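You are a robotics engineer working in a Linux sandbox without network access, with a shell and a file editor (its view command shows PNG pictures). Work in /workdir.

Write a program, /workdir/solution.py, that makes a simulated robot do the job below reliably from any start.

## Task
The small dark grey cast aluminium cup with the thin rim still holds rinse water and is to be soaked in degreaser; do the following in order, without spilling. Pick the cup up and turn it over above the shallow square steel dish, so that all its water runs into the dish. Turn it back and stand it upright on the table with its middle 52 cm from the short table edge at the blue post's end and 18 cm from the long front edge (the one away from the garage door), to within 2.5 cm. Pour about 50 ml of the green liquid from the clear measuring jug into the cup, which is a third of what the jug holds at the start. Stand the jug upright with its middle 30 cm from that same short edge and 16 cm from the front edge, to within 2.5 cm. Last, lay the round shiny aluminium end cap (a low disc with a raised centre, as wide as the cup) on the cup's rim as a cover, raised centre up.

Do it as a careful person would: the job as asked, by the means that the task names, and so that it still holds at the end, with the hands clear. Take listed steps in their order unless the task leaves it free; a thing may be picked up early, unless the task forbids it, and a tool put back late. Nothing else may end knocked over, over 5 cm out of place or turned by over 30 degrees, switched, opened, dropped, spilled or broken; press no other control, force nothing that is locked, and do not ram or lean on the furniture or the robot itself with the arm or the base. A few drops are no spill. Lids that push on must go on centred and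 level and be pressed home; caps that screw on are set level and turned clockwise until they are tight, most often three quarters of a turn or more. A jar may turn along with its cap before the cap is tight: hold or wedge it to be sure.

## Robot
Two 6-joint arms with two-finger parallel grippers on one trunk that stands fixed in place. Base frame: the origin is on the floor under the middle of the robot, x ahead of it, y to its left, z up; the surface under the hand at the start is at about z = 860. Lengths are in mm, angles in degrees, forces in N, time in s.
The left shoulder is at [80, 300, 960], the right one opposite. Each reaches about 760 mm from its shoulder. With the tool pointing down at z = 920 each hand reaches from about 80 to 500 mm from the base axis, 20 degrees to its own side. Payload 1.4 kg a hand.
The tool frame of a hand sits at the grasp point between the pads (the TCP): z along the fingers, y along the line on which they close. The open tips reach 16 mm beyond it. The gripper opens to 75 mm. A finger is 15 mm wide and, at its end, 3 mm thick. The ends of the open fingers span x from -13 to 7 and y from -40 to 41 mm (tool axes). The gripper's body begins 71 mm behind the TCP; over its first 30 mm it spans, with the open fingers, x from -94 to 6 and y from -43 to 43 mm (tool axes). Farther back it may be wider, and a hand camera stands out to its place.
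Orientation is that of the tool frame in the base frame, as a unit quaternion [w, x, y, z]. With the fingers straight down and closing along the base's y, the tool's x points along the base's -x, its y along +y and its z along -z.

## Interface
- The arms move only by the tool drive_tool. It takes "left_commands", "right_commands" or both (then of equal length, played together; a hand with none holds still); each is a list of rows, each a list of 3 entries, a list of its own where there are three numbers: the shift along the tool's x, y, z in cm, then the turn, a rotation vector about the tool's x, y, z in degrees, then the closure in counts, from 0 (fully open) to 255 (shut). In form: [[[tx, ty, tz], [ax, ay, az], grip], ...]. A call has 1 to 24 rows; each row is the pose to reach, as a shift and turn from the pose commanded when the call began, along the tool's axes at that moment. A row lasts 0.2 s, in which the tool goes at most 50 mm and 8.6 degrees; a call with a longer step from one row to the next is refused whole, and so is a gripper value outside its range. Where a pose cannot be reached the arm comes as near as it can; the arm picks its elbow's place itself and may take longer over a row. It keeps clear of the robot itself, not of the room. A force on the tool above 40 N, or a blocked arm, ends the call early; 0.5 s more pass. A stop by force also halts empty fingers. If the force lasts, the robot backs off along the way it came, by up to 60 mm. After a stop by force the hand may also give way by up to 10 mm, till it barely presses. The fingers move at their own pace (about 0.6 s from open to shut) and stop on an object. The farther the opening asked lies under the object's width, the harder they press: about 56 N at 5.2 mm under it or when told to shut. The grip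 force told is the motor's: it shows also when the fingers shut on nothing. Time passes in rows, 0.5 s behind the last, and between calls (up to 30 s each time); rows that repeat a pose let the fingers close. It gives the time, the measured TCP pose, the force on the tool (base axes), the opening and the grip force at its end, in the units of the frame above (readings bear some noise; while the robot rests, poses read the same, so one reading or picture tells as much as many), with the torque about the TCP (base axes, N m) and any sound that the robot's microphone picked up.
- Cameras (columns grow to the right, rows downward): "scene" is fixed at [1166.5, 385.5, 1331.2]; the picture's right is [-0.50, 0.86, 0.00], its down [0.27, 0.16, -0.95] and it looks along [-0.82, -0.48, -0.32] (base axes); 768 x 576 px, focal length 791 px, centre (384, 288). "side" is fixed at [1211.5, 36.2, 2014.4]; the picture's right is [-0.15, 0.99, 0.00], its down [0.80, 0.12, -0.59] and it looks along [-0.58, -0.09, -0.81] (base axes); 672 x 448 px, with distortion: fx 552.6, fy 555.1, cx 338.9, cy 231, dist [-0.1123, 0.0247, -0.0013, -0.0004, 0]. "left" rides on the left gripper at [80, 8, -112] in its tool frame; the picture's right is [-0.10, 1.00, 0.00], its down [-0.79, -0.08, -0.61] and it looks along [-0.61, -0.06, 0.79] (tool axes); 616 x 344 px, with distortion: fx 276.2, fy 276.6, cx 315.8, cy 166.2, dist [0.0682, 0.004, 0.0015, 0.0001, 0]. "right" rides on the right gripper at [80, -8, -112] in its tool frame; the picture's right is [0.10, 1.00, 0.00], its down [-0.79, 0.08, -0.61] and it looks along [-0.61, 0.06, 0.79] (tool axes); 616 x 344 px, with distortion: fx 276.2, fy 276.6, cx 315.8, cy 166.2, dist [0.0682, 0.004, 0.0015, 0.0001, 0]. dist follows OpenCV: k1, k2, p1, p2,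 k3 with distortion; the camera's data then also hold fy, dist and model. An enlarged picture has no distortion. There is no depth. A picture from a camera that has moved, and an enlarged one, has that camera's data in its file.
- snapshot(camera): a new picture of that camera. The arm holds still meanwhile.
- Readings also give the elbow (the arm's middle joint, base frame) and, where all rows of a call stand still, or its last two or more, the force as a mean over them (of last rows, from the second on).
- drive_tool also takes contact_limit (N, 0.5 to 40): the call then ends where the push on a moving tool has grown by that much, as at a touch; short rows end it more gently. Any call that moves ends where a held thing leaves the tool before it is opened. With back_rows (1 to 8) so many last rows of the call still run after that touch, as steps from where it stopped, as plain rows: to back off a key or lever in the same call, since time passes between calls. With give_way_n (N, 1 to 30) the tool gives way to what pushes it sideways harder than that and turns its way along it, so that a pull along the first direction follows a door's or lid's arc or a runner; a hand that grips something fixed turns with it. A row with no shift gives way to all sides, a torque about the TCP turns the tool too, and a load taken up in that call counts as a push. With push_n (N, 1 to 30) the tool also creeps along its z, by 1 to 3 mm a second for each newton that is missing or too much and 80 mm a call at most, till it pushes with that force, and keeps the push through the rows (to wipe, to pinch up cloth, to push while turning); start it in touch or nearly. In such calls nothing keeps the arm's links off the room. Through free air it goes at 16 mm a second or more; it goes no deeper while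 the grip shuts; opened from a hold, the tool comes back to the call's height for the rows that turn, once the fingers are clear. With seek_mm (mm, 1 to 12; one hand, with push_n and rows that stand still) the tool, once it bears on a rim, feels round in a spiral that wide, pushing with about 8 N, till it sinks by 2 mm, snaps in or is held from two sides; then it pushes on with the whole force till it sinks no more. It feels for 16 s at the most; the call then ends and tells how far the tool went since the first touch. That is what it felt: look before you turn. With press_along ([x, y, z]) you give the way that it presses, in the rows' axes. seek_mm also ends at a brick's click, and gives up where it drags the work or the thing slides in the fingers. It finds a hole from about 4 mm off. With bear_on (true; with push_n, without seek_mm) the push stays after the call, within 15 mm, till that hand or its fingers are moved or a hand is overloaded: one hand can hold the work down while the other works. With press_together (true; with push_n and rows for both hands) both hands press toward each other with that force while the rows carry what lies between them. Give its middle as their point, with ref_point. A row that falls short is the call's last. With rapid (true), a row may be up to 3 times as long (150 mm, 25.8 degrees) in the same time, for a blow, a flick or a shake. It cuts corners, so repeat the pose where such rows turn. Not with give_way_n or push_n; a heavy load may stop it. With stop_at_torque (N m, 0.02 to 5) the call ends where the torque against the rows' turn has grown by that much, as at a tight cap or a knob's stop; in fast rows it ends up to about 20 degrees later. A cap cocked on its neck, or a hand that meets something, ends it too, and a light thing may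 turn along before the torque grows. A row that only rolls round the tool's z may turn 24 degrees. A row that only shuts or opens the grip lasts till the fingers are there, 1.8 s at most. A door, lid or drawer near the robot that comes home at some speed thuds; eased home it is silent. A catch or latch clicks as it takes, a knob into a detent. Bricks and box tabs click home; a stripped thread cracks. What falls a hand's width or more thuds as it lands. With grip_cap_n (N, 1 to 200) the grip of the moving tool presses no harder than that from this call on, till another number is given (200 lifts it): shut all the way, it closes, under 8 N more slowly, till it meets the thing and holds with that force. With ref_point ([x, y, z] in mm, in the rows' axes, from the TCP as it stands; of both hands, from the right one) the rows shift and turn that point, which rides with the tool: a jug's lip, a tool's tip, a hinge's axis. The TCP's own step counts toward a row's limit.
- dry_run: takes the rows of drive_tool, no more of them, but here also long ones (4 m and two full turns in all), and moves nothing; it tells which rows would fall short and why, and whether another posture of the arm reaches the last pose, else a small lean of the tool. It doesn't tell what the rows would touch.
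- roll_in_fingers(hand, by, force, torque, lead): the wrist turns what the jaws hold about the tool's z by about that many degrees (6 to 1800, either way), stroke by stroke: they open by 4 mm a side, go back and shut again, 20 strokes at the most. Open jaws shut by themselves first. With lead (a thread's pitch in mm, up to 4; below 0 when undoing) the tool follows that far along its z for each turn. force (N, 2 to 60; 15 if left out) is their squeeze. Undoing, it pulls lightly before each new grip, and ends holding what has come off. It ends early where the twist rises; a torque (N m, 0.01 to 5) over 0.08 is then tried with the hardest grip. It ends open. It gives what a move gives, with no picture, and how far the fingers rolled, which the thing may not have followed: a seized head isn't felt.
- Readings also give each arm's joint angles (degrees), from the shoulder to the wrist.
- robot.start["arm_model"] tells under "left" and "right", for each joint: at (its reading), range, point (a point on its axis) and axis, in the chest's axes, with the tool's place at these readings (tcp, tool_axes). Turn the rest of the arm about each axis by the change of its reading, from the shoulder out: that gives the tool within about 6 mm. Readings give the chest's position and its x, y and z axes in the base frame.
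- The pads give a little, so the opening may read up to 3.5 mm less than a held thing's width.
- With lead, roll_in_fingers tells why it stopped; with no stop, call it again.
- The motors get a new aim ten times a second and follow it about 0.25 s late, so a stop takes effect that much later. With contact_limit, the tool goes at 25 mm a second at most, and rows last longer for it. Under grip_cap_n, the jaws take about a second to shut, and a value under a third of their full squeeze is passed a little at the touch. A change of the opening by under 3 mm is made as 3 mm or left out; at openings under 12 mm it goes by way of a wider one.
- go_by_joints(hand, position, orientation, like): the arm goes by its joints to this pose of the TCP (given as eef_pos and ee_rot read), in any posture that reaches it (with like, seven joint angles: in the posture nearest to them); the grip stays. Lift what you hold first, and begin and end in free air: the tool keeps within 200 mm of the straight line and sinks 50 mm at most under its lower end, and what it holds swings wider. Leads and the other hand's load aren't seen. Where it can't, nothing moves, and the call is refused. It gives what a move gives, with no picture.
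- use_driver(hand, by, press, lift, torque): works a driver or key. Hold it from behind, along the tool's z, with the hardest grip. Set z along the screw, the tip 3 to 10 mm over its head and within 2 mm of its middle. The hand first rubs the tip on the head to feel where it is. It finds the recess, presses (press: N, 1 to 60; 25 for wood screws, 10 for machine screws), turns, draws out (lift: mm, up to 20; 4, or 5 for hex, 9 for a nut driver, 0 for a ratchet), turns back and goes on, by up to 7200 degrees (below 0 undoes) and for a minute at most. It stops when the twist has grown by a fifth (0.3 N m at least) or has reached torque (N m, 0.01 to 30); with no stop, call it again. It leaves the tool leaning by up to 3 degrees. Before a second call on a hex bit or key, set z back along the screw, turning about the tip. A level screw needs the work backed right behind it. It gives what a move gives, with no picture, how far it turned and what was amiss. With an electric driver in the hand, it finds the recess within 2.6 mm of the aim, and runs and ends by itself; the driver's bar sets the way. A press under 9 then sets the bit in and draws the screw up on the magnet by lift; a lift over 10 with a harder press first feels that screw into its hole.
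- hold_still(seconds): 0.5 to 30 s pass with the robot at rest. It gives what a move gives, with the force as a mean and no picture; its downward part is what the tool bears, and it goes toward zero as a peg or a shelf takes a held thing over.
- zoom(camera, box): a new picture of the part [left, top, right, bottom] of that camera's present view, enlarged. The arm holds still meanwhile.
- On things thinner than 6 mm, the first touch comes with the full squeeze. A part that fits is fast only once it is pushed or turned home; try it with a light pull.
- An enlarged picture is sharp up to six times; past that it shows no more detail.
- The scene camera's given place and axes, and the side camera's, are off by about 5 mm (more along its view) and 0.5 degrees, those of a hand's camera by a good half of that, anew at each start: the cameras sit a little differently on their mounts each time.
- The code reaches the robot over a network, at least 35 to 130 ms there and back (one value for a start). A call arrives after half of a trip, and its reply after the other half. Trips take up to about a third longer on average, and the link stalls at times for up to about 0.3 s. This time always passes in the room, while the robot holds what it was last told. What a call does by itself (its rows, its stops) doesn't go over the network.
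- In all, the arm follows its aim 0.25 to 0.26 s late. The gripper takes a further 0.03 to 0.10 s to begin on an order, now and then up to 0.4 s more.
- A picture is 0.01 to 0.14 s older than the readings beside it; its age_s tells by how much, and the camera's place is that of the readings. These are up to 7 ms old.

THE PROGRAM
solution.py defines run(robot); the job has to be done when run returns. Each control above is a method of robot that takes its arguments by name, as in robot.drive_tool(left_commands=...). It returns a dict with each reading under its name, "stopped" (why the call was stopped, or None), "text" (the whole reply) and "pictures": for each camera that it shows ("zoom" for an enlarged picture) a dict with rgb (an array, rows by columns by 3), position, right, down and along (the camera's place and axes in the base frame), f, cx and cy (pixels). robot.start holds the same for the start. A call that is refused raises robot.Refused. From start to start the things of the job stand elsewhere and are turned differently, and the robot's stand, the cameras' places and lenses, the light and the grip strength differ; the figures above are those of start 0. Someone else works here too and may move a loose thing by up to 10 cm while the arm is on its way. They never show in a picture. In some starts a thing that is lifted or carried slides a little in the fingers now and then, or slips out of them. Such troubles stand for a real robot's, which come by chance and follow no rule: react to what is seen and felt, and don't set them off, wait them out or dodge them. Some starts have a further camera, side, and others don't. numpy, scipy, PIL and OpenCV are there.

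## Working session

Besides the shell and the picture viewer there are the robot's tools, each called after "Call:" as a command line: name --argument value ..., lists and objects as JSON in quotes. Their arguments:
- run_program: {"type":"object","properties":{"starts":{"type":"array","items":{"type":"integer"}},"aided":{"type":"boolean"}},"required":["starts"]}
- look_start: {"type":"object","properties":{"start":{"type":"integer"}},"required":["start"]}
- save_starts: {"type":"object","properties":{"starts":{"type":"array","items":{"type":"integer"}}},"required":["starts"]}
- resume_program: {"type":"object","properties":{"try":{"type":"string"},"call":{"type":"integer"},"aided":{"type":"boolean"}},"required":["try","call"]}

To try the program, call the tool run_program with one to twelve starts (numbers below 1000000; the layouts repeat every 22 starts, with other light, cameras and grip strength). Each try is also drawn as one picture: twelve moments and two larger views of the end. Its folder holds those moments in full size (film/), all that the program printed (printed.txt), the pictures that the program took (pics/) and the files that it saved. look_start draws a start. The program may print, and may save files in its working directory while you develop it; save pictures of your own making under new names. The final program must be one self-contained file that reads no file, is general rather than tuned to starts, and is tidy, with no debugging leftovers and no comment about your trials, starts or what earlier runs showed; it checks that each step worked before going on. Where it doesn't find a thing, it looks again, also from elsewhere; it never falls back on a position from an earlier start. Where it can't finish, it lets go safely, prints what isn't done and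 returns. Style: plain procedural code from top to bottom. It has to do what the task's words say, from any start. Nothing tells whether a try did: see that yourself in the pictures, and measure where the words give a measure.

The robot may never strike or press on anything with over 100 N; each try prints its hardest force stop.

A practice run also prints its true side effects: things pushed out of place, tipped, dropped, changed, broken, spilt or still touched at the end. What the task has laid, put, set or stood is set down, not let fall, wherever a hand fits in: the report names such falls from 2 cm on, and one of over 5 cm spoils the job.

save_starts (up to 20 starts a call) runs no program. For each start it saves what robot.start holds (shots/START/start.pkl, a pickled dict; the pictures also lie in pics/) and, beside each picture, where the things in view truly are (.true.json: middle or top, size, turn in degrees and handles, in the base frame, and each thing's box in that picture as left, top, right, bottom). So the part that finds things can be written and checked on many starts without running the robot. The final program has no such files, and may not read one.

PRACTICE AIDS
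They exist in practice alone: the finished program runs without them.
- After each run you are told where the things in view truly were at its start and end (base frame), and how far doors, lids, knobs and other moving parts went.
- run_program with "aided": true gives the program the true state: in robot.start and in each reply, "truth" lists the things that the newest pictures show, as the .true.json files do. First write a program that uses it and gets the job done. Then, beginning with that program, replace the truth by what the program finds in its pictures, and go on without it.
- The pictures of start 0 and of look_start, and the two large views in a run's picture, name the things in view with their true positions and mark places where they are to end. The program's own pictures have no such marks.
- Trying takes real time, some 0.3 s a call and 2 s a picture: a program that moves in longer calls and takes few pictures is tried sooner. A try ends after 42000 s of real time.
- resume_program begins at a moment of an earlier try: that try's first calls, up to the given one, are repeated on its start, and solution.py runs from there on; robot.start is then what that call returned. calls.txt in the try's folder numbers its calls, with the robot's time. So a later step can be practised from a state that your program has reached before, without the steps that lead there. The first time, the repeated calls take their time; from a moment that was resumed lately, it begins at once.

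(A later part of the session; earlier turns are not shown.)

```bash
cd /workdir/dev && cat src/70_job.py; cat x8.py; cat hooks.py; cat x7.py; cat build.sh
```

```text
# ---------------------------------------------------------------- the job

def goal_of(name):
    from_front, from_side = GOALS[name]
    return foot_of("corner") + [from_front, GOAL_TRIM[name] - from_side, 0]


def at_goal(name):
    return length(foot_of(name) - goal_of(name)) < 15


def review(next_up=None):
    """Check where all things stand, as someone may have moved them."""
    for name in sorted(WATCHER, key=lambda name: name == next_up):
        confirm(WATCHER[name], name)
        if WATCHER[name] == "left":
            park("left")


def empty_cup():
    pick_up("right", "cup", goal_of("cup"))
    travel("right", tipping("right", plan_emptying("right"), 0.0), CARRY_PACE)
    settle("right")
    watch("left", foot_of("dish"))
    if not (sight("left", "dish") and check_seat("right")):
        raise Trouble("the cup is not seen above the dish")
    way = plan_emptying("right")
    tip("right", way, 30, 0.3)
    settle("right")
    tip("right", way, 100, 0.1)
    tip("right", way, way["tilts"][-1], 0.3)
    link["robot"].hold_still(seconds=3)
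    right_again("right")
    park("left")


def stand(name):
    """Stand a thing at its goal, unless it is there already."""
    hand = CARRIER[name]
    if arms[hand]["load"] is None:
        if at_goal(name):
            return
        park(OTHER[hand])
        pick_up(hand, name, goal_of(name))
    set_down(hand, free_spot(name, goal_of(name), 9))
    park(OTHER[hand])
    confirm(hand, name)
    park(hand)
    if not at_goal(name):
        raise Trouble(f"the {name} does not stand at its goal")


def pour_once(way):
    """Tip the jug over the cup for what is still missing, and measure what the cup then holds."""
    if not sight("right", "cup"):
        raise Trouble("the cup is not where it was")
    for tilt in (0, 35, 50, BRINK - 3, BRINK - 3):
        tip("left", way, tilt, 0.3 if tilt < 40 else 0.15)
        settle("left")
        if not check_seat("left"):
            raise Trouble("the jug is not seen beside the cup")
        way = plan_pouring("left", [way["direction"]])
    tip("left", way, BRINK, 0.1)
    before, onset = progress.get("poured", 0), progress.get("onset", ONSET)
    tilt = min(onset + (before + (DOSE_ML - 2 - before) / SHARE) / ML_PER_DEGREE, way["tilts"][-1])
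    progress["poured"] = DOSE_ML - 2
    tip_briskly("left", way, tilt)
    right_again("left")
    after = measure_liquid("right")
    if after is None:
        watch("right", foot_of("cup") + 30 * Z, elevation=55, distance=280, floor=100)
        after = measure_liquid("right")
    if after is not None:
        onset_seen = tilt - (before + (after - before) / SHARE) / ML_PER_DEGREE
        progress.update(poured=after, onset=min(onset_seen, onset + 4))


def dose():
    if progress.get("poured", 0) > ENOUGH_ML:
        return
    review("jug")
    stand("cup")
    park("right")
    pick_up("left", "jug", goal_of("jug"))
    park("right")
    way = plan_pouring("left", bearing("left", foot_of("cup")) + np.arange(40.0, 121, 10))
    travel("left", tipping("left", way, 0.0), CARRY_PACE)
    settle("left")
    for _ in range(3):
        swept = room_taken("left", tipping("left", way, np.linspace(0, 80, 8)))
        at_brink = compose(tipping("left", way, BRINK), arms["left"]["load"][1])
        both = np.vstack([hull_points("jug", at_brink)[::2], hull_points("cup", pose_of("cup"))])
        watch("right", foot_of("cup") + HEIGHT["cup"] * Z, way["direction"] + 70, 48, 300, 100, swept, both)
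        pour_once(way)
        if progress["poured"] > ENOUGH_ML:
            return
    raise Trouble("too little liquid has run into the cup")


def covered():
    return length(foot_of("cap") - foot_of("cup") - HEIGHT["cup"] * Z) < 6


def cover_cup():
    if covered():
        return
    review("cap")
    stand("cup")
    stand("jug")
    pick_up("right", "cap", foot_of("cup") + HEIGHT["cup"] * Z)
    upright = plan_landing("right", foot_of("cup") + HEIGHT["cup"] * Z, ("cup",))

    def above_rim(height):
        return holding("right", (foot_of("cup") + (HEIGHT["cup"] + height) * Z, upright))

    travel("right", above_rim(30), CARRY_PACE)
    for height in (30, 10):
        go_straight("right", above_rim(height), 0.2)
        settle("right")
        if not (check_seat("right") and sight("right", "cup")):
            raise Trouble("the cap is not seen above the cup")
    go_straight("right", above_rim(6), 0.1)
    settle("right")
    go_straight("right", above_rim(-3), 0.08)
    let_go("right")
    confirm("right", "cap")
    park("right")
    if not covered():
        raise Trouble("the cap does not lie on the cup's rim")


def free_hand(hand):
    """Bring a hand up from the table, with what it still holds upright."""
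    arm = arms[hand]
    if arm["load"] and not in_fingers(hand):
        let_go(hand)
    elif arm["way"]:
        right_again(hand)
    elif not arm["load"] and aimed_pose(hand)[0][2] < TABLE + 100:
        with suppress(Trouble):
            back_off(hand)
    if not arm["load"]:
        rise(hand)


def recover():
    """Get back to empty hands and known places."""
    for hand in HANDS:
        free_hand(hand)
    for hand in HANDS:
        if arms[hand]["load"]:
            held = arms[hand]["load"][0]
            for name in set(WATCHER) - {held}:
                with suppress(Trouble):
                    confirm(OTHER[hand], name)
            park(OTHER[hand])
            set_down(hand, free_spot(held, foot_of(held) * [1, 1, 0] + TABLE * Z, 90))
    for hand in HANDS:
        park(hand)
    if len(headings) == len(WATCHER):
        review()


def attempt(step):
    """Try a step a few times, and tell whether it has worked."""
    for count in range(4):
        try:
            if count:
                recover()
            step()
            return True
        except (Trouble, link["robot"].Refused) as trouble:
            print(f"Trouble: {trouble}.")
    return False


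def give_up():
    """Lower what is held onto the table, let go and bring the hands clear."""
    for hand in HANDS:
        with suppress(Trouble, link["robot"].Refused):
            free_hand(hand)
        with suppress(Trouble, link["robot"].Refused):
            if arms[hand]["load"]:
                name, (foot, axes) = arms[hand]["load"][0], held_pose(hand)
                spot = free_spot(name, foot * [1, 1, 0] + TABLE * Z, 120)
                travel(hand, holding(hand, (spot + 20 * Z, axes)), CARRY_PACE)
                go_straight(hand, holding(hand, (spot - 3 * Z, axes)), 0.1)
                let_go(hand)
            park(hand)


def run(robot):
    set_up(robot)
    steps = [("finding the things", survey),
             ("emptying the cup", empty_cup),
             ("standing the cup at its place", lambda: stand("cup")),
             ("pouring the degreaser", dose),
             ("standing the jug at its place", lambda: stand("jug")),
             ("covering the cup", cover_cup)]
    for number, (_, step) in enumerate(steps):
        if not attempt(step):
            give_up()
            print("Not done:", ", ".join(words for words, _ in steps[number:]) + ".")
            return
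    print(f"Done. The cup holds about {progress['poured']:.0f} ml.")
def overview(tag):
    c=foot_of('dish')
    for dx,dy in((-110,-110),(-110,110),(110,-110),(110,110)): extra('side',c+[dx,dy,0],125,tag)
def run(robot):
    revive(robot,'017_start14',29); R=link['robot']
    try:
        overview('pre'); shot=look('left'); P=hull_points('dish',pose_of('dish'))
        variant(shot,P)
        R.hold_still(seconds=3); enlarge(shot,P,20)
        right_again('right'); enlarge(shot,P,20); travel('right',holding('right',(goal_of('cup')+25*Z,about(Z,30.))),0.5); park('left'); overview('post')
    except Trouble as e: say('TROUBLE',e); print(e)
    finally: dump()


# ======== development hooks
import pickle, copy
LOG=[]; TRUTH={}
NAMES=dict(cup='cast filter bowl',dish='square weighing dish',jug='measuring jug',cap='round bearing end cap',tab='table front strip')
class Tap:
    def __init__(s,robot): s.robot=robot; s.start=robot.start; s.Refused=robot.Refused; s.n=0; s.see(robot.start)
    def see(s,r):
        for t in r.get('truth') or []: TRUTH[t['name']]=t
    def __getattr__(s,k):
        def call(**kw):
            r=getattr(s.robot,k)(**kw); s.n+=1; s.see(r)
            if r.get('heard'): say('heard',r['heard'])
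            if r.get('stopped'): say('stopped',r['stopped'])
            return r
        return call
OUT=open('dev.txt','w')
def say(*a):
    f=lambda v: str(np.round(v,1).tolist()) if isinstance(v,np.ndarray) else f'{v:.2f}' if isinstance(v,(float,np.floating)) else str(v)
    print(f"[{link['robot'].n} {link['readings'].get('time_s')}]",*map(f,a),file=OUT,flush=True)
def tpose(n):
    t=TRUTH[NAMES[n]]; p=np.array(t['centre'],float); p[2]-=HEIGHT[n]/2; yaw=t['yaw']+(180 if n=='jug' else 0)
    if n=='jug': p+=15*level(float(yaw))
    return p,about(Z,yaw)
def snap_state(): return copy.deepcopy(dict(arms=arms,belief=belief,headings=headings,progress=progress,truth=TRUTH,readings={k:v for k,v in link['readings'].items() if k not in('pictures','text','truth','arm_model')}))
_shoot=shoot
def shoot(hand,box=None):
    k=_shoot(hand,box); import sys
    LOG.append(dict(shot={a:b for a,b in k.items() if a!='fields'},box=box,state=snap_state(),call=link['robot'].n,tag='/'.join(sys._getframe(i).f_code.co_name for i in (3,2,1))))
    k['index']=len(LOG)-1
    return k
_fit=fit
def fit(shot,shape,pose,doubt,*a,**kw):
    r=_fit(shot,shape,pose,doubt,*a,**kw)
    if 'index' in shot: LOG[shot['index']].setdefault('fits',[]).append((shape.__name__,compose(inverse(eye_pose(shot)),r[0]),r[1],r[2]))
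    say(' fit',shot.get('index'),shape.__name__[:-8],'at',r[0][0],'moved',r[0][0]-pose[0],turn_vector(r[0][1]@pose[1].T),'q',r[1],'seen',r[2])
    return r
def extra(cam,centre,radius,tag):
    pics=link['robot'].start['pictures']
    if cam not in pics: return
    c=pics[cam]; P,R=camera_pose(c); v=(centre-P)@R; uv=pixels(c,v); s=radius*c['f']/v[2]; size=c['rgb'].shape[1::-1]
    lo,hi=np.clip(uv-s,0,size),np.clip(uv+s,0,size)
    if (hi-lo).min()<12: return
    p=link['robot'].zoom(camera=cam,box=[int(x) for x in (*lo,*hi)])['pictures']['zoom']
    LOG.append(dict(shot=p,box=1,state=snap_state(),call=link['robot'].n,tag=tag+cam))
def status(hand,tag=''):
    r=link['readings']; a=aimed_pose(hand); t=true_pose(hand)
    say(tag,hand,'tcp',t[0],'err',t[0]-a[0],turn_vector(t[1]@a[1].T),'slack',arms[hand]['slack'],'F',r[hand+'_contact_force'],'T',r[hand+'_ft_torque'],'open',opening(hand),r[hand+'_finger_force'])
    if arms[hand]['load']:
        n,seat=arms[hand]['load']; p=compose(t,seat); say('     ',n,'est',p[0],'tilt',tilt_of(p[1]),'truth',{k:v for k,v in TRUTH.get(NAMES[n],{}).items() if k not in('name','size')},'est centre',p[0]+p[1]@[-15*(n=='jug'),0,HEIGHT[n]/2])
def dump(): pickle.dump(dict(log=LOG,start=link['robot'].start,truth=TRUTH),open('log.pkl','wb'))
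def revive(robot,run,index):
    D=pickle.load(open(f'/workdir/runs/{run}/log.pkl','rb')); st=D['log'][index]['state']
    t=Tap(robot); t.start=D['start']; t.n=D['log'][index]['call']; link.update(robot=t,readings=st['readings'])
    arms.update(st['arms']); belief.update(st['belief']); headings.update(st['headings']); progress.update(st['progress']); TRUTH.update(st['truth'])
def tr(n):
    t=TRUTH[NAMES[n]]; say('   true',n,*[t.get(k) for k in('centre','yaw','tilt','handles')])
def tsurvey(hands=HANDS):
    for h in HANDS: rise(h)
    for n in SOLIDS:
        if NAMES[n] not in TRUTH: link['robot'].snapshot(camera='right')
        p,R=tpose(n); forget(n,p); headings[n]=azimuth_of(R[:,0])
    t=TRUTH[NAMES['tab']]['top']; forget('corner',np.array([t[0]-135,t[1]+790]))
    for h in hands:
        shots=[]
        for v in [(0,320,250,30),(32,350,250,30),(0,220,200,14)]:
            travel(h,polar_pose(h,*v)); shots.append(shoot(h))
        square_up_roughly(shots); learn_mount(shots)
        for k in shots: square_up(k)
        say(h,errors_of(h))
def inhand(h,n,tag):
    link['robot'].snapshot(camera=h)
    t=TRUTH[NAMES[n]]; p,R=true_pose(h); est=compose((p,R),arms[h]['load'][1]) if arms[h]['load'] else None
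    say(tag,'open',opening(h),'tilt',t.get('tilt'),'est',tilt_of(est[1]) if est else '', 'centre in tool',R.T@(np.array(t['centre'])-p),'handle',R.T@(np.array(t['handles'][0])-p) if 'handles' in t else '','z',t['centre'][2],'yaw',t['yaw'])

def report():
    if NAMES['tab'] in TRUTH: say('corner',foot_of('corner')[:2]-(np.array(TRUTH[NAMES['tab']]['top'][:2])+[-135,790]),*[f"{n} {(foot_of(n)-tpose(n)[0])[:2].round(1)}" for n in headings])
def st(h,tag):
    r=link['readings']; a=aimed_pose(h); t=true_pose(h); o=[]
    if arms[h]['load']:
        n,seat=arms[h]['load']; p=compose(t,seat); o=[n,'at',p[0],'tilt',tilt_of(p[1])]
        if NAMES[n] in TRUTH: T=TRUTH[NAMES[n]]; o+=['true',T.get('tilt'),'cerr',p[0]+p[1]@[-15*(n=='jug'),0,HEIGHT[n]/2]-T['centre']]
    say(tag,h,'err',t[0]-a[0],'F',np.array(r[h+'_contact_force']),'open',opening(h),*o)
def wrap(name,after=None,before=None):
    f=globals()[name]
    def g(*a,**k):
        if before: before(*a)
        try: r=f(*a,**k)
        except Trouble as e: say('TROUBLE in',name,e); raise
        if after: after(r,*a)
        return r
    g.__name__=name; globals()[name]=g
wrap('tip',lambda r,h,w,t,p: st(h,f'tip {t}'))
wrap('tip_briskly',lambda r,h,w,t: (st(h,f'brisk {t:.2f}'),extra('scene',foot_of('cup')+40*Z,110,'poured')),lambda h,w,t: st(h,'brink'))
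wrap('measure_liquid',lambda r,h: say('MEASURED',r))
wrap('pick_up',lambda r,h,n,d: st(h,'picked'),lambda h,n,d: say('PICK',n))
wrap('let_go',None,lambda h: st(h,'let go'))
wrap('search',None,lambda h,n,*a: say('SEARCH',n))
wrap('recover',None,lambda: say('RECOVER'))
for n in ('survey','empty_cup','stand','dose','cover_cup'): wrap(n,lambda r,*a,n=n: (say('DONE',n,*a),report()))
_run=run
def run(robot):
    try:
        _run(Tap(robot))
        if len(headings)==4: extra('scene',foot_of('jug')+30*Z,80,'jug'); extra('scene',foot_of('cup')+30*Z,80,'cup'); extra('side',foot_of('cup')+30*Z,350,'end')
    finally: dump()
#!/bin/sh
# usage: build.sh [dev tail files...]  -> /workdir/solution.py ; /tmp/lib/sol.py (importable)
cd /workdir/dev; mkdir -p /tmp/lib
cat src/*.py > /tmp/lib/sol.py
cat src/*.py "$@" > /workdir/solution.py
python -m py_compile /workdir/solution.py && echo built $(wc -l < /workdir/solution.py) lines
```

```bash
cd /workdir/dev && cat src/30_see.py
```

```text
# ---------------------------------------------------------------- pictures

def camera_pose(picture):
    axes = np.array([picture["right"], picture["down"], picture["along"]]).T
    return np.array(picture["position"], float), Rotation.from_matrix(axes).as_matrix()


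def eye_pose(shot, errors=None):
    """The camera's true pose when the picture was taken."""
    errors = errors_of(shot["hand"]) if errors is None else errors
    mount = shifted(arms[shot["hand"]]["mount"], errors[..., 6:9])
    return compose(corrected(shot["hand"], shot["tool"], errors), mount)


def pixels(shot, points):
    """Where points given in the camera's frame show in the picture."""
    depth = np.maximum(points[..., 2], 1)
    x, y = points[..., 0] / depth, points[..., 1] / depth
    if "dist" in shot:
        k1, k2, p1, p2, k3 = shot["dist"]
        r2 = np.minimum(x * x + y * y, 4)
        gain = 1 + r2 * (k1 + r2 * (k2 + r2 * k3))
        x, y = (x * gain + 2 * p1 * x * y + p2 * (r2 + 2 * x * x),
                y * gain + 2 * p2 * x * y + p1 * (r2 + 2 * y * y))
    return np.stack([shot["cx"] + shot["f"] * x, shot["cy"] + shot.get("fy", shot["f"]) * y], -1)


def project(shot, points):
    position, axes = eye_pose(shot)
    return pixels(shot, (points - position) @ axes)


def rays(shot, places):
    """Unit vectors, in the camera's frame, through places in the picture."""
    flat = (places - [shot["cx"], shot["cy"]]) / [shot["f"], shot.get("fy", shot["f"])]
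    if "dist" in shot:
        flat = cv2.undistortPoints(flat[:, None], np.eye(3), np.asarray(shot["dist"], float))[:, 0]
    return unit(np.c_[flat, np.ones(len(flat))])


def sample(image, places):
    """An image's values at many places; zero outside it."""
    flat = np.clip(places - 0.5, -9, 9000).astype(np.float32).reshape(-1, places.shape[-2], 2)
    values = cv2.remap(image, flat[..., 0], flat[..., 1], cv2.INTER_LINEAR)
    return values.reshape(places.shape[:-1] + image.shape[2:])


def past_fingers(picture, hand, width):
    """A mask that is 1 where a hand, opened so wide, does not hide its camera's view."""
    position, axes = shifted(arms[hand]["mount"], errors_of(hand)[6:9])
    profile = [(16, -6, 4), (-15, -27, 9), (-36, -48, 16), (-58, -94, 27), (-72, -94, 27)]
    blocks = [[(x, y, z) for x in (-94, 12) for y in (-50, 50) for z in (-58, -100)]]
    for side in (-1, 1):
        for pair in zip(profile, profile[1:]):
            blocks.append([(x, side * y, z) for z, back, thick in pair
                           for x in (back, 8) for y in (width / 2, width / 2 + thick)])
    mask = np.ones(picture["rgb"].shape[:2], np.float32)
    for block in blocks:
        corners = pixels(picture, (np.array(block, float) - position) @ axes)
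        cv2.fillConvexPoly(mask, cv2.convexHull(corners.astype(np.int32)), 0)
    return mask


def open_view(shot):
    """A mask that is 1 where nothing of the robot hides the view."""
    mask = past_fingers(shot, shot["hand"], shot["opening"])
    position, axes = eye_pose(shot)
    for centre, radius in zip((shot["other arm"][0] - position) @ axes, shot["other arm"][1]):
        if centre[2] > 0.5 * length(centre):
            place = np.clip(pixels(shot, centre), -9000, 9000).astype(int).tolist()
            cv2.circle(mask, place, int(radius * shot["f"] / centre[2]), 0, -1)
    for points in shot.get("screens", ()):
        cv2.fillConvexPoly(mask, cv2.convexHull(project(shot, points).astype(np.int32)), 0)
    size = 2 * int(shot["f"] / 90) + 1
    return cv2.erode(mask, np.ones((size, size), np.uint8))


def shoot(hand, box=None):
    """A new picture from a hand camera, or an enlarged part of one."""
    if box is None:
        picture = link["robot"].snapshot(camera=hand)["pictures"][hand]
    else:
        picture = link["robot"].zoom(camera=hand, box=box)["pictures"]["zoom"]
    tool = compose(camera_pose(picture), inverse(arms[hand]["mount"]))
    other = arm_balls(OTHER[hand], true_pose(OTHER[hand]), opening(OTHER[hand]))
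    return {**picture, "hand": hand, "tool": tool, "opening": opening(hand), "other arm": other, "fields": {}}


def enlarge(shot, points, margin):
    """An enlarged picture of some points, or the picture itself if they are out of view."""
    places, size = project(shot, points), shot["rgb"].shape[1::-1]
    extra = margin * shot["f"] / length(points.mean(0) - eye_pose(shot)[0])
    low, high = np.clip(places.min(0) - extra, 0, size), np.clip(places.max(0) + extra, 0, size)
    if (high - low).min() < 20:
        return shot
    return shoot(shot["hand"], [int(value) for value in (*low, *high)])


def edge_field(shot, blur, masked=True):
    """Per pixel: the doubled direction of the edge times its strength, the strength, the mask."""
    if (blur, masked) not in shot["fields"]:
        image = cv2.GaussianBlur(np.log(shot["rgb"].astype(np.float32) + 30), (0, 0), blur)
        gx, gy = cv2.Sobel(image, -1, 1, 0) * blur / 8, cv2.Sobel(image, -1, 0, 1) * blur / 8
        a, b = (gx * gx - gy * gy).mean(2), 2 * (gx * gy).mean(2)
        power = np.hypot(a, b) + 1e-12
        mask = open_view(shot) if masked else np.ones_like(power)
        strength = mask * np.sqrt(power) / (np.sqrt(power) + 0.012) * power / (power + 9e-6)
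        field = np.dstack([strength * a / power, strength * b / power, strength, mask])
        shot["fields"][blur, masked] = field.astype(np.float32)
    return shot["fields"][blur, masked]


def support(shot, outline, pose, blur, masked=True):
    """How well an outline lies on edges, at poses in the camera's frame; also how much is in view."""
    turned = np.swapaxes(pose[1], -1, -2)
    points = pose[0][..., None, :] + outline[:, :3] @ turned
    places = pixels(shot, points)
    along = unit(pixels(shot, points + outline[:, 3:] @ turned) - places)
    a, b, strength, seen = np.moveaxis(sample(edge_field(shot, blur, masked), places), -1, 0)
    u, v = along[..., 0], along[..., 1]
    agreement = np.maximum(-(a * (u * u - v * v) + 2 * b * u * v) / (strength + 1e-6), 0)
    return (strength * (agreement ** 4 - 0.19) / 0.81).mean(-1), seen.mean(-1)


def maximise(score, doubt, tries, rounds=12):
    """Cross-entropy search round zero. The score is told whether the search is still coarse."""
    random = np.random.default_rng(0)
    centre = best = np.zeros(len(doubt))
    spread = np.diag(np.asarray(doubt, float) ** 2)
    for step in range(rounds):
        samples = random.multivariate_normal(centre, spread, tries, method="eigh", check_valid="ignore")
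        samples[0] = best
        elite = samples[np.argsort(-score(samples, centre, step < rounds // 3))[:max(12, tries // 14)]]
        best, centre = elite[0], elite[:4].mean(0)
        spread = 0.2 * spread + 0.8 * (elite - centre).T @ (elite - centre) / len(elite)
    return best


def fit(shot, shape, pose, doubt, tries=1000, masked=True, pivot=(0, 0, 0)):
    """Fit an outline near a pose, with so much doubt in its shift (base axes) and turn (own axes).

    Gives the pose, the support of the part in view and the share that is in view.
    """
    eye = eye_pose(shot)
    fine = 1.2 if shot["f"] > 400 else 0.8

    def moved(change):
        axes = pose[1] @ turn(change[..., 3:])
        return pose[0] + change[..., :3] + (pose[1] - axes) @ pivot, axes

    def judge(change, centre, blur):
        outline = shape(compose(inverse(moved(centre)), eye)[0])
        total, seen = support(shot, outline, compose(inverse(eye), moved(change)), blur, masked)
        return total / (seen + 0.05) * 1.05, seen

    def score(change, centre, coarse):
        value, seen = judge(change, centre, 2.5 * fine if coarse else fine)
        return value * np.sqrt(seen) - 0.004 * ((change / np.maximum(doubt, 1e-6)) ** 2).sum(-1)

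    best = maximise(score, doubt, tries)
    value, seen = judge(best[None], best, fine)
    return moved(best), value[0], seen[0]


# ---------------------------------------------------------------- outlines
# An outline is a list of points with their tangents, as seen from an eye in the thing's frame.

def curve(points):
    return np.c_[points, unit(np.gradient(points, axis=0))]


def stroke(start, end, count):
    return curve(np.linspace(start, end, count))


def ring(eye, radius, height, count, first=-180, last=180):
    """Part of a level circle; its angles count from the side that faces the eye."""
    angles = azimuth_of(eye) + first + (np.arange(count) + 0.5) * (last - first) / count
    return np.c_[radius * level(angles) + height * Z, level(angles + 90)]


def flanks(eye, low, high, count):
    """The two side lines of a cone between two (radius, height) pairs."""
    radius = low[0] + (high[0] - low[0]) * (eye[2] - low[1]) / (high[1] - low[1])
    half = np.degrees(np.arccos(np.clip(radius / length(eye[:2]), -1, 1)))
    sides = level(azimuth_of(eye) + np.array([half, -half]))
    return np.vstack([stroke(low[0] * s + low[1] * Z, high[0] * s + high[1] * Z, count) for s in sides])


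def cup_outline(eye):
    elevation = np.degrees(np.arctan2(eye[2] - 5, length(eye[:2])))
    lean = np.radians(np.clip(elevation, 0, 90))
    heel = (31, 10) if 7 * np.sin(lean) > 10 * np.cos(lean) else (24, 0.3)
    sides = [flanks(eye, (31, 12), (31, 54), 12), ring(eye, *heel, 10, -55, 55)]
    if eye[2] < 60:
        return np.vstack(sides + [ring(eye, 31, 54.7, 22, -75, 75)])
    return np.vstack(sides + [ring(eye, 31, 54.7, 36), ring(eye, 28, 55, 36)])


def rounded_edge(eye, radius, height, bend, count, first, last):
    """The outer contour of a level ring that has that outer radius and a round section."""
    outward = level(azimuth_of(eye) + np.linspace(first, last, count))
    out, up = outward @ eye - (radius - bend), eye[2] - height
    slope = (np.arctan2(up, out) - np.arccos(np.minimum(bend / np.hypot(out, up), 1)))[:, None]
    return curve((radius - bend + bend * np.cos(slope)) * outward + (height + bend * np.sin(slope)) * Z)


def cap_outline(eye):
    return np.vstack([rounded_edge(eye, 31, 4, 3.8, 44, -112, 112), rounded_edge(eye, 22.3, 13.4, 1.8, 26, 85, 275),
                      ring(eye, 23, 8.2, 20, -85, 85), flanks(eye, (22.3, 9.5), (22.3, 12), 3)])


def dish_outline(eye):
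    side = np.vstack([stroke([59, -46, 12], [59, 46, 12], 14),
                      curve([47, 47, 12] + 12 * level(np.array([20.0, 45, 70])))])
    return np.vstack([np.c_[side[:, :3] @ quarter, side[:, 3:] @ quarter]
                      for quarter in about(Z, [0, 90, 180, 270])])


def handle_outline(eye):
    bend = np.radians(np.linspace(15, 90, 6))
    spine = curve(np.vstack([np.linspace([-93.7, 0, 36], [-96.8, 0, 113], 16),
                             np.c_[-76.8 - 20 * np.cos(bend), 0 * bend, 113 + 20 * np.sin(bend)],
                             [[-66, 0, 133]]]))
    normal = np.cross(spine[:, 3:], spine[:, :3] - eye)
    flat = np.cross(spine[:, 3:], Y)
    u, v = 5.6 * (normal * flat).sum(1)[:, None], 11 * normal[:, 1:2]
    side = np.c_[(5.6 * u * flat + 11 * v * Y) / np.hypot(u, v), 0 * flat]
    return np.vstack([spine + side, spine - side])


def jug_outline(eye):
    angles = np.arange(-180.0, 180, 6)
    rim = curve((59.6 + 10.5 * np.exp(-(angles / 20) ** 2))[:, None] * level(angles) + 145 * Z)
    marks = [curve((50.6 + 0.0685 * z) * level(np.linspace(70, 84 - 8 * (step % 2), 3 - step % 2)) + (z + side) * Z)
             for step, z in enumerate(SCALE_MARKS) for side in (-0.9, 0.9)]
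    walls = [flanks(eye, (50.9, 5), (57.75, 105), 20), flanks(eye, (48.5, 5), (55.35, 105), 10),
             ring(eye, 50.6, 0.5, 20, -80, 80), ring(eye, 48.6, 3.6, 12, -75, 75)]
    return JUG_SHRINK * np.vstack(marks + walls + [rim, handle_outline(eye)])


def finger_outline(eye):
    lines = [((7, 40.9, 14), (7.1, 45.6, -12), 10), ((-4.4, 37.5, 14), (-31.6, 37.5, -22), 10),
             ((5.5, 37.5, 16), (-3.4, 37.5, 16), 4), ((7, 38.5, 16), (7, 40.5, 16), 3)]
    return np.vstack([stroke(np.multiply(start, [1, side, 1]), np.multiply(end, [1, side, 1]), count)
                      for start, end, count in lines for side in (-1, 1)])


OUTLINES = {"cup": cup_outline, "cap": cap_outline, "dish": dish_outline, "jug": jug_outline}


# ---------------------------------------------------------------- learning the arms' errors

def learn(rows, surprise, noise):
    """Kalman update: rows @ (change of the unknowns) = surprise, with that noise covariance."""
    cov = belief["cov"]
    gain = cov @ rows.T @ np.linalg.inv(rows @ cov @ rows.T + noise)
    cov = cov - gain @ rows @ cov
    belief.update(mean=belief["mean"] + gain @ surprise, cov=(cov + cov.T) / 2)


def loosen(hand, doubt):
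    belief["cov"][SLOTS[hand], SLOTS[hand]] += np.diag(np.asarray(doubt, float) ** 2)


def sensitivity(shot, point):
    """How a point that rides with the camera shifts, and the camera turns, with each unknown."""
    errors = errors_of(shot["hand"])
    eye, nudged = eye_pose(shot), eye_pose(shot, errors + 0.1 * np.eye(12))
    rows = np.zeros((6, len(belief["mean"])))
    rows[:3, SLOTS[shot["hand"]]] = (nudged[0] + nudged[1] @ (eye[1].T @ (point - eye[0])) - point).T
    rows[3:, SLOTS[shot["hand"]]] = turn_vector(nudged[1] @ eye[1].T).T
    return rows[:3] / 0.1, rows[3:] / 0.1


def straight_lines(shot):
    """Per straight edge in view: the normal of its plane of sight, its middle ray, its length."""
    grey = cv2.cvtColor(shot["rgb"], cv2.COLOR_RGB2GRAY)
    found = cv2.createLineSegmentDetector(cv2.LSD_REFINE_STD, 0.8).detect(grey)[0]
    ends = np.zeros((0, 2, 2)) if found is None else found.reshape(-1, 2, 2).astype(float) + 0.5
    sizes = length(ends[:, 1] - ends[:, 0])
    if (sizes > 15).sum() < 4:
        return np.zeros((0, 3)), np.zeros((0, 3)), np.zeros(0)
    kept = (sizes > 15) & (sample(open_view(shot), ends.mean(1)) > 0.5)
    first, second = rays(shot, ends[:, 0])[kept], rays(shot, ends[:, 1])[kept]
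    return unit(np.cross(first, second)), unit(first + second), sizes[kept]


def line_doubt(sizes):
    return np.hypot(np.radians(0.25), 0.5 / sizes * np.sqrt(20 / sizes))


def square_up_roughly(shots):
    """Find the turn of the camera that makes most lines in like views run along the room's axes."""
    steps = np.arange(-14.0, 15)
    swings = np.stack(np.meshgrid(steps, steps, steps), -1).reshape(-1, 3)
    votes = -((swings / 5) ** 2).sum(1)
    for shot in shots:
        normals, _, sizes = straight_lines(shot)
        tool = corrected(shot["hand"], shot["tool"], errors_of(shot["hand"]))[1]
        miss = np.abs(tool @ turn(swings) @ tool.T @ eye_pose(shot)[1] @ normals.T).min(1)
        votes += np.exp(-0.5 * (miss / np.hypot(line_doubt(sizes), 0.012)) ** 2) @ np.sqrt(sizes)
    learn(sensitivity(shots[-1], shots[-1]["tool"][0])[1], tool @ swings[votes.argmax()], 0.4 * np.eye(3))


def square_up(shot):
    """Refine the arm's errors from the lines that run along the room's axes."""
    loosen(shot["hand"], ARM_DRIFT)
    normals, middles, sizes = straight_lines(shot)
    axes = eye_pose(shot)[1]
    rows = sensitivity(shot, shot["tool"][0])[1]
    prior = np.linalg.inv(rows @ belief["cov"] @ rows.T + 0.1 * np.eye(3))
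    swing = np.zeros(3)
    for width in (5, 4, 3, 2, 2, 1.5, 1.5, 1.5):
        turned = (turn(swing) @ axes).T
        nearest = np.eye(3)[np.abs(normals @ turned).argmin(1)]
        miss = (normals @ turned * nearest).sum(1)
        doubt = line_doubt(sizes) * np.sqrt(1 - np.minimum((middles @ turned * nearest).sum(1) ** 2, 0.8))
        weight = 1 / doubt ** 2 / (1 + (miss / (width * doubt)) ** 2) ** 2
        slope = np.radians(np.cross(normals @ turned, nearest))
        evidence = (slope.T * weight) @ slope
        pull = (slope.T * weight) @ (slope @ swing - miss)
        swing = np.linalg.solve(evidence + prior, pull)
    noise = np.linalg.inv(evidence + 1e-3 * np.eye(3))
    learn(rows, noise @ pull, 2 * noise + 0.02 * np.eye(3))


def look(hand):
    shot = shoot(hand)
    square_up(shot)
    return shot


def learn_mount(shots):
    """Find where the camera sits on its mount from where the open fingers show."""
    hand = shots[0]["hand"]
    steady = np.median([shot["rgb"] for shot in shots], axis=0).astype(np.uint8)
    shot = dict(shots[0], rgb=steady, fields={})
    tool = corrected(hand, shot["tool"], errors_of(hand))
    expected = shifted(tool, tool[1] @ FINGER_BIAS)
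    pose, quality, _ = fit(shot, finger_outline, expected, [4, 4, 4, 0, 0, 0], 1500, masked=False)
    if quality > 0.5:
        rows = np.zeros((3, len(belief["mean"])))
        rows[:, SLOTS[hand]] = np.eye(12)[6:9]
        learn(rows, tool[1].T @ (expected[0] - pose[0]), np.eye(3))


def forget(name, foot):
    """Start a thing's place anew: it is about there, but not tied to anything else."""
    slot = SLOTS[name]
    belief["cov"][slot, :] = belief["cov"][:, slot] = 0
    belief["cov"][slot, slot] = 100.0 ** 2 * np.eye(2)
    belief["mean"][slot] = foot[:2]


def learn_place(name, shot, pose):
    """Take in a sighting of a thing that stands on the table."""
    sight = pose[0] - eye_pose(shot)[0]
    noise = (0.3 + 0.004 * length(sight)) ** 2 * np.eye(3) + 0.012 ** 2 * np.outer(sight, sight)
    rows = sensitivity(shot, pose[0])[0]
    rows[:2, SLOTS[name]] = -np.eye(2)
    surprise = foot_of(name) - pose[0]
    if name not in headings or surprise @ np.linalg.solve(rows @ belief["cov"] @ rows.T + noise, surprise) > 16:
        forget(name, pose[0])
    learn(rows, foot_of(name) - pose[0], noise)
    headings[name] = azimuth_of(pose[1][:, 0])
```

```bash
cd /workdir/dev && cat src/40_find.py; cat /tmp/vA.py; cat /tmp/q8.py; cat /tmp/q9.py; cat sm.py show.py raw.py; ls /workdir/runs
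```

```text
# ---------------------------------------------------------------- finding things

def greenness(shot):
    if "green" not in shot["fields"]:
        image = np.log(cv2.GaussianBlur(shot["rgb"].astype(np.float32), (0, 0), 1) + 12)
        tint = image[..., 1:2] - image[..., ::2]
        red, blue = np.moveaxis(tint - np.median(tint, axis=(0, 1)), -1, 0)
        shot["fields"]["green"] = np.clip(np.minimum(0.7 * red + 0.3 * blue, blue + 0.15), 0, 0.3)
    return shot["fields"]["green"]


def find_corner(shots):
    """Find the table's front edge together with the short edge at which it ends on the left."""
    def edge_support(start, end, shifts):
        outline = stroke(start, end, int(length(end - start) / 4))
        total, seen = np.sum([support(shot, outline, compose(inverse(eye_pose(shot)), (shifts, np.eye(3))), 0.8)
                              for shot in shots], axis=0)
        return total / (seen + 0.3)

    fronts = np.arange(200.0, 700)[:, None] * X + TABLE * Z
    marks, best = edge_support(-400 * Y, 400 * Y, fronts), (1.0, None)
    for _ in range(4):
        front = fronts[marks.argmax()]
        corners = front + np.arange(200.0, 900)[:, None] * Y
        ends = (marks.max() + edge_support(5 * X, 250 * X, corners)
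                + edge_support(-80 * Y, 0 * Y, corners) - edge_support(0 * Y, 80 * Y, corners))
        if ends.max() > best[0]:
            best = ends.max(), corners[ends.argmax()]
        marks[length(fronts - front) < 15] = -1
    if best[1] is not None:
        forget("corner", best[1])
    return best[1] is not None


def learn_edge(shot, across, along):
    """Take in where one of the two table edges shows in a picture."""
    eye = eye_pose(shot)
    points = foot_of("corner") + np.arange(0.0, 1000, 4)[:, None] * along
    points = points[(sample(open_view(shot), project(shot, points)) > 0.5) & (length(points - eye[0]) < 550)]
    if len(points) < 25:
        return
    shifts = np.arange(-25, 25, 0.5)[:, None] * across
    marks = support(shot, np.c_[points, 0 * points + along], compose(inverse(eye), (shifts, np.eye(3))), 0.8)[0]
    if marks.max() < 0.35:
        return
    normal = unit(np.cross(points.mean(0) - eye[0], along))
    row = normal @ sensitivity(shot, points.mean(0))[0]
    row[SLOTS["corner"]] = -normal[:2]
    learn(row[None], [-normal @ shifts[marks.argmax()]], 4.0 ** 2 * np.eye(1))


def likeness(shot, name, feet, heading):
    """How much a picture looks as if the thing stood at each of many places; how much is in view."""
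    eye = eye_pose(shot)
    if name == "jug":
        circles = np.vstack([radius * level(np.arange(0.0, 360, 20)) for radius in (20, 42, 75)])
        places = project(shot, feet[:, None] + circles + 12 * Z)
        seen = sample(open_view(shot), places).reshape(-1, 3, 18)
        green = (seen * sample(greenness(shot), places).reshape(-1, 3, 18)).sum(2) / (seen.sum(2) + 1e-6)
        share = seen.mean(2).min(1)
        return share * np.minimum(4 * (green[:, :2].mean(1) - green[:, 2]), 1), share
    facing = np.full(len(feet), heading) if name == "dish" else azimuth_of(eye[0] - feet)
    outline = OUTLINES[name](np.array([1.2, 0, 1]) * (eye[0][2] - TABLE))
    return support(shot, outline, compose(inverse(eye), (feet, about(Z, facing))), 1.2)


def candidates(shots, name):
    """The likeliest poses of a thing on the front part of the table, best first."""
    step, slip = (7.0, 3) if name in ("dish", "jug") else (3.5, 5)
    grid = np.meshgrid(np.arange(20, 340, step), np.arange(-1050, -20, step), [0])
    feet, found, poses = foot_of("corner") + np.stack(grid, -1).reshape(-1, 3), [], []
    in_view = [(sample(open_view(shot), project(shot, feet)[:, None])[:, 0] > 0.5)
               & (length(feet - eye_pose(shot)[0]) < 750) for shot in shots]
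    for heading in np.arange(0.0, 90, 7.5) if name == "dish" else [90.0]:
        sums = np.zeros((2, len(feet)))
        for shot, near in zip(shots, in_view):
            marks = np.zeros((2, len(feet)))
            if near.any():
                marks[:, near] = likeness(shot, name, feet[near], heading)
            marks = marks.reshape(2, *grid[0].shape[:2])
            sums += (0.8 * maximum_filter(marks, (1, slip, slip)) + 0.2 * marks).reshape(2, -1)
        found.append(np.c_[sums[0] / (sums[1] + 0.5), feet, np.full(len(feet), heading)])
    found = np.vstack(found)
    for other in set(headings) - {name}:
        found = found[length(found[:, 1:4] - foot_of(other)) > 50]
    for _ in range(4):
        best = found[found[:, 0].argmax()]
        poses.append((best[1:4], about(Z, best[4])))
        found = found[length(found[:, 1:4] - best[1:4]) > 40]
    return poses


def watch(hand, point, facing=None, elevation=45, distance=340, floor=180, keep_off=None, also=None):
    """Bring a hand to where its camera sees a point, as nearly as possible from the wished side.

    The hand stays out of the balls in keep_off, and has as many as it can of further points in view.
    """
    facing = bearing(hand, point) if facing is None else facing
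    choices = (range(-40, 41, 10), (-18, -11, -5, 0, 5), (0, 50, 100, 170, 250), range(-80, 81, 20),
               range(-28, 29, 14), (11, 19))
    changes = np.stack(np.meshgrid(*choices), -1).reshape(-1, 6)
    azimuth, elevation, distance, spin, aside, down = (changes + [facing, elevation, distance, 0.0, 0, 0]).T
    line = tool_axes(azimuth, 90 - elevation)
    axes = line @ about(Z, spin) @ about(X, aside) @ about(Y, down)
    tools = point - distance[:, None] * line[..., 2] - axes @ arms[hand]["mount"][0], axes
    room = np.min([joints_for(hand, tools)[1], hand_gap(hand, tools, opening(hand)) - 20,
                   tools[0][:, 2] - TABLE - floor, foot_of("corner")[0] + 240 - tools[0][:, 0]], axis=0)
    if keep_off:
        room = np.minimum(room, gap_to_balls(*arm_balls(hand, tools, opening(hand)), keep_off) - 25)
    cost = np.abs(changes) @ [0.2, 0, 0.04, 0.03, 0.15, -0.5] + 0.06 * changes[:, 1] ** 2
    if also is not None:
        picture, eyes = link["robot"].start["pictures"][hand], compose(tools, arms[hand]["mount"])
        places = pixels(picture, (also - eyes[0][:, None]) @ eyes[1])
        cost -= 50 * sample(past_fingers(picture, hand, opening(hand)), places).mean(1)
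    best = (8 * np.minimum(room, 6) - cost).argmax()
    if room[best] < 0:
        raise Trouble(f"the {hand} camera has no clear view")
    travel(hand, (tools[0][best], axes[best]))


def jug_heading(shot, foot):
    """The heading at which the jug's handle and spout lie best on edges."""
    eye = eye_pose(shot)
    poses = [(foot, axes) for axes in about(Z, np.arange(0.0, 360, 2))]
    marks = [support(shot, jug_outline(compose(inverse(pose), eye)[0]), compose(inverse(eye), pose), 1.5)[0]
             for pose in poses]
    return poses[int(np.argmax(marks))][1]


def sight(hand, name, expected=None, doubt=5.0):
    """Look closely at a thing that should be standing at about that pose, and learn its place."""
    pose = expected or pose_of(name)
    close = enlarge(look(hand), hull_points(name, pose), 8 + 2 * doubt)
    close["screens"] = [hull_points(arm["load"][0], held_pose(side)) for side, arm in arms.items()
                        if arm["load"] and arm["load"][0] != "jug"]
    if name == "jug" and expected:
        foot = fit(close, jug_outline, pose, [doubt, doubt, 2, 0, 0, 0], 1000)[0][0]
        pose, doubt = (foot, jug_heading(close, foot)), 3
    spin = 4 if name in ("dish", "jug") else 0
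    pose, quality, seen = fit(close, OUTLINES[name], pose, [doubt, doubt, 3, 0, 0, spin], 1000)
    if quality < GOOD_FIT[name] or seen < LEAST_SEEN:
        return False
    learn_place(name, close, pose)
    return True


def tour(hand, views):
    shots = []
    for view in views:
        travel(hand, polar_pose(hand, *view))
        shots.append(shoot(hand))
    return shots


def search(hand, name, shots=()):
    """Look closely at the likeliest places for a thing, and from other views if it is not there."""
    progress.pop(name + " raised", None)
    for views in (VIEWS[hand], MORE_VIEWS):
        shots = shots or tour(hand, views)
        for pose in candidates(shots, name):
            watch(hand, pose[0])
            if sight(hand, name, pose, 8):
                return
        shots = ()
    raise Trouble(f"the {name} cannot be found")


def confirm(hand, name):
    """Check from above that a thing stands at its known place, and search for it if not."""
    if name in headings:
        watch(hand, foot_of(name))
        if sight(hand, name) or sight(hand, name, pose_of(name), 15):
            return
    search(hand, name)


def survey():
    """Learn the arms' errors, the table's edges and the places of all things."""
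    shots = {}
    for hand in HANDS:
        rise(hand)
    for hand in HANDS:
        shots[hand] = tour(hand, VIEWS[hand])
        square_up_roughly(shots[hand])
        learn_mount(shots[hand])
        for shot in shots[hand]:
            square_up(shot)
    shots = shots["left"] + shots["right"]
    if not find_corner(shots):
        shots += tour("left", MORE_VIEWS)
        if not find_corner(shots):
            raise Trouble("the table's corner cannot be found")
    for shot in shots:
        learn_edge(shot, X, -Y)
        learn_edge(shot, Y, X)
    for name, hand in WATCHER.items():
        search(hand, name, shots)
        if hand == "left":
            park(hand)
def variant(shot,P):
    way=plan_emptying('right'); tip('right',way,30,0.3); settle('right')
    for t in (48,54,58,62,68,76,86,100):
        tip('right',way,t,0.1); extra('scene',foot_of('dish')+25*Z,75,'mid'); enlarge(shot,P,5)
    tip('right',way,way['tilts'][-1],0.3)
import sys; sys.path.insert(0,'/workdir/dev')
from show import *
ims=[]
for run in sys.argv[1:]:
    L=loadlog(run)['log']
    idx=[i for i,e in enumerate(L) if e.get('fits') and e['fits'][-1][0]=='dish_outline' and e['shot']['hand']=='right']
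    late=[i for i in idx if i>30][0]
    out=[]
    for i in (idx[0]-1,late-1):
        k=restore(L[i]); restore(L[i+2]); T=L[i+1]['state']['truth']; f=L[i+1]['fits'][-1]; c=compose(eye_pose(k),f[1])[0]
        g=np.stack(np.meshgrid(np.linspace(200,-200,400),np.linspace(200,-200,400),[0]),-1).reshape(400,400,3)[...,[1,0,2]]
        out.append(sample(k['rgb'].astype(np.float32),project(k,c+g)))
    im=np.hstack([out[1],np.clip(128+400*np.log((out[1]+10)/(out[0]+10)),0,255)]).astype(np.uint8); cv2.putText(im,run,(4,18),0,0.6,(255,0,0),2); ims.append(im)
tile(ims,2,'/tmp/a.png',800)
import sys; sys.path.insert(0,'/workdir/dev')
from t_plan import *
for i in (14,6,9,16,0):
    layout(i); g=plan_grasp('right','cup',goal_of('cup')); arms['right']['load']='cup',inverse(grasp_on('cup',g[0])); link['readings']['right_opening']=62
    w=plan_emptying('right'); print(i,'pitch',g[0],'psi',azimuth_of(w['lip']).round(),'swing',(w['direction']-bearing('right',foot_of('dish'))).round(),'max',w['tilts'][-1], 'side' in link['robot'].start['pictures'])
    t=w['tilts'][8:]; tool=tipping('right',w,t); v=compose(tool,arms['right']['load'][1])
    c,r=arm_balls('right',tool,62)
    print('  t   ',t.astype(int)); print('  lip ',(w['places'][8:,2]-TABLE).astype(int)); print('  cup ',(hull_points('cup',v)[...,2].min(-1)-TABLE).astype(int))
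    print('  fing',((c[...,2]-r)[:,:18].min(-1)-TABLE).astype(int)); print('  body',((c[...,2]-r)[:,18:].min(-1)-TABLE).astype(int)); print('  spar',w['spare'][8:].astype(int))
"""summary of dev logs"""
import sys,glob,re
for d in sorted(sum([glob.glob(f'/workdir/runs/{a}*') for a in sys.argv[1:]],[]),key=lambda s:(s.split('/')[-1][:3],int(s.split('start')[-1]))):
    try: L=open(d+'/dev.txt').read().splitlines()
    except: continue
    print('==',d.split('/')[-1])
    for l in L:
        if re.search('TROUBLE|RECOVER|stopped|heard|MEASURED|brisk',l): print('  ',l[:150])
    print('  ',[l for l in L if 'corner' in l][-1][:150] if any('corner' in l for l in L) else '')
"""show.py RUN [ncols width sel...] : list or tile logged pictures with their fits"""
from off import *
def restore(e):
    st=e['state']; arms.clear(); arms.update(st['arms']); belief.update(st['belief']); headings.clear(); headings.update(st['headings']); link['readings']=st['readings']; progress.clear(); progress.update(st.get('progress',{}))
    return {'other arm':(np.zeros((0,3)),np.zeros(0)),**e['shot'],'fields':{}}
def loadlog(run): return pickle.load(open(f'/workdir/runs/{run}/log.pkl','rb'))
if __name__=='__main__':
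    L=loadlog(sys.argv[1])['log']
    if len(sys.argv)==2: print(' '.join(f"{i}:{e['tag']}" for i,e in enumerate(L))); sys.exit()
    ims=[]
    for a in sys.argv[4:]:
        run,_,a=a.rpartition(':'); LL=loadlog(run)['log'] if run else L
        for i,e in enumerate(LL):
            if a==str(i) or (not a[0].isdigit() and a in e['tag']) or ('-' in a and a[0].isdigit() and int(a.split('-')[0])<=i<=int(a.split('-')[1])):
                k=restore(e); im=k['rgb'].copy()
                if 'hand' in k:
                    im=drawn(k,[(getattr(sol,f[0]),compose(eye_pose(k),f[1])) for f in e.get('fits',[]) if hasattr(sol,f[0])])[::-1,::-1].copy()
                cv2.putText(im,f"{i} {e['tag'][-28:]}",(4,18),0,0.6,(255,0,0),2); ims.append(im)
    tile(ims,int(sys.argv[2]),'/tmp/a.png',int(sys.argv[3]))
import sys; sys.path.insert(0,'/workdir/dev')
from show import *
ims=[]
for a in sys.argv[3:]:
    run,i=a.split(':'); L=loadlog(run)['log']
    for j,e in enumerate(L):
        if str(j)==i or (not i[0].isdigit() and i in e['tag']):
            im=e['shot']['rgb']; im=(im[::-1,::-1] if 'hand' in e['shot'] else im).copy(); cv2.putText(im,f'{run}:{j}',(4,18),0,0.6,(255,0,0),2); ims.append(im)
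tile(ims,int(sys.argv[1]),'/tmp/a.png',int(sys.argv[2]))
003_start0
004_start0
004_start1
004_start5
005_start0
005_start11
005_start16
005_start18
005_start2
005_start3
005_start6
005_start8
006_start2
007_start16
007_start21
007_start4
008_start16
008_start21
008_start6
009_start2
010_start2
011_start13
011_start3
012_start0
012_start3
012_start6
013_start0
013_start1
013_start12
013_start16
013_start6
013_start7
014_start7
015_start0
015_start1
015_start12
015_start16
015_start6
015_start7
016_start12
016_start14
016_start16
016_start3
016_start6
016_start9
017_start12
017_start14
017_start16
017_start3
017_start6
017_start9
018_start14
```

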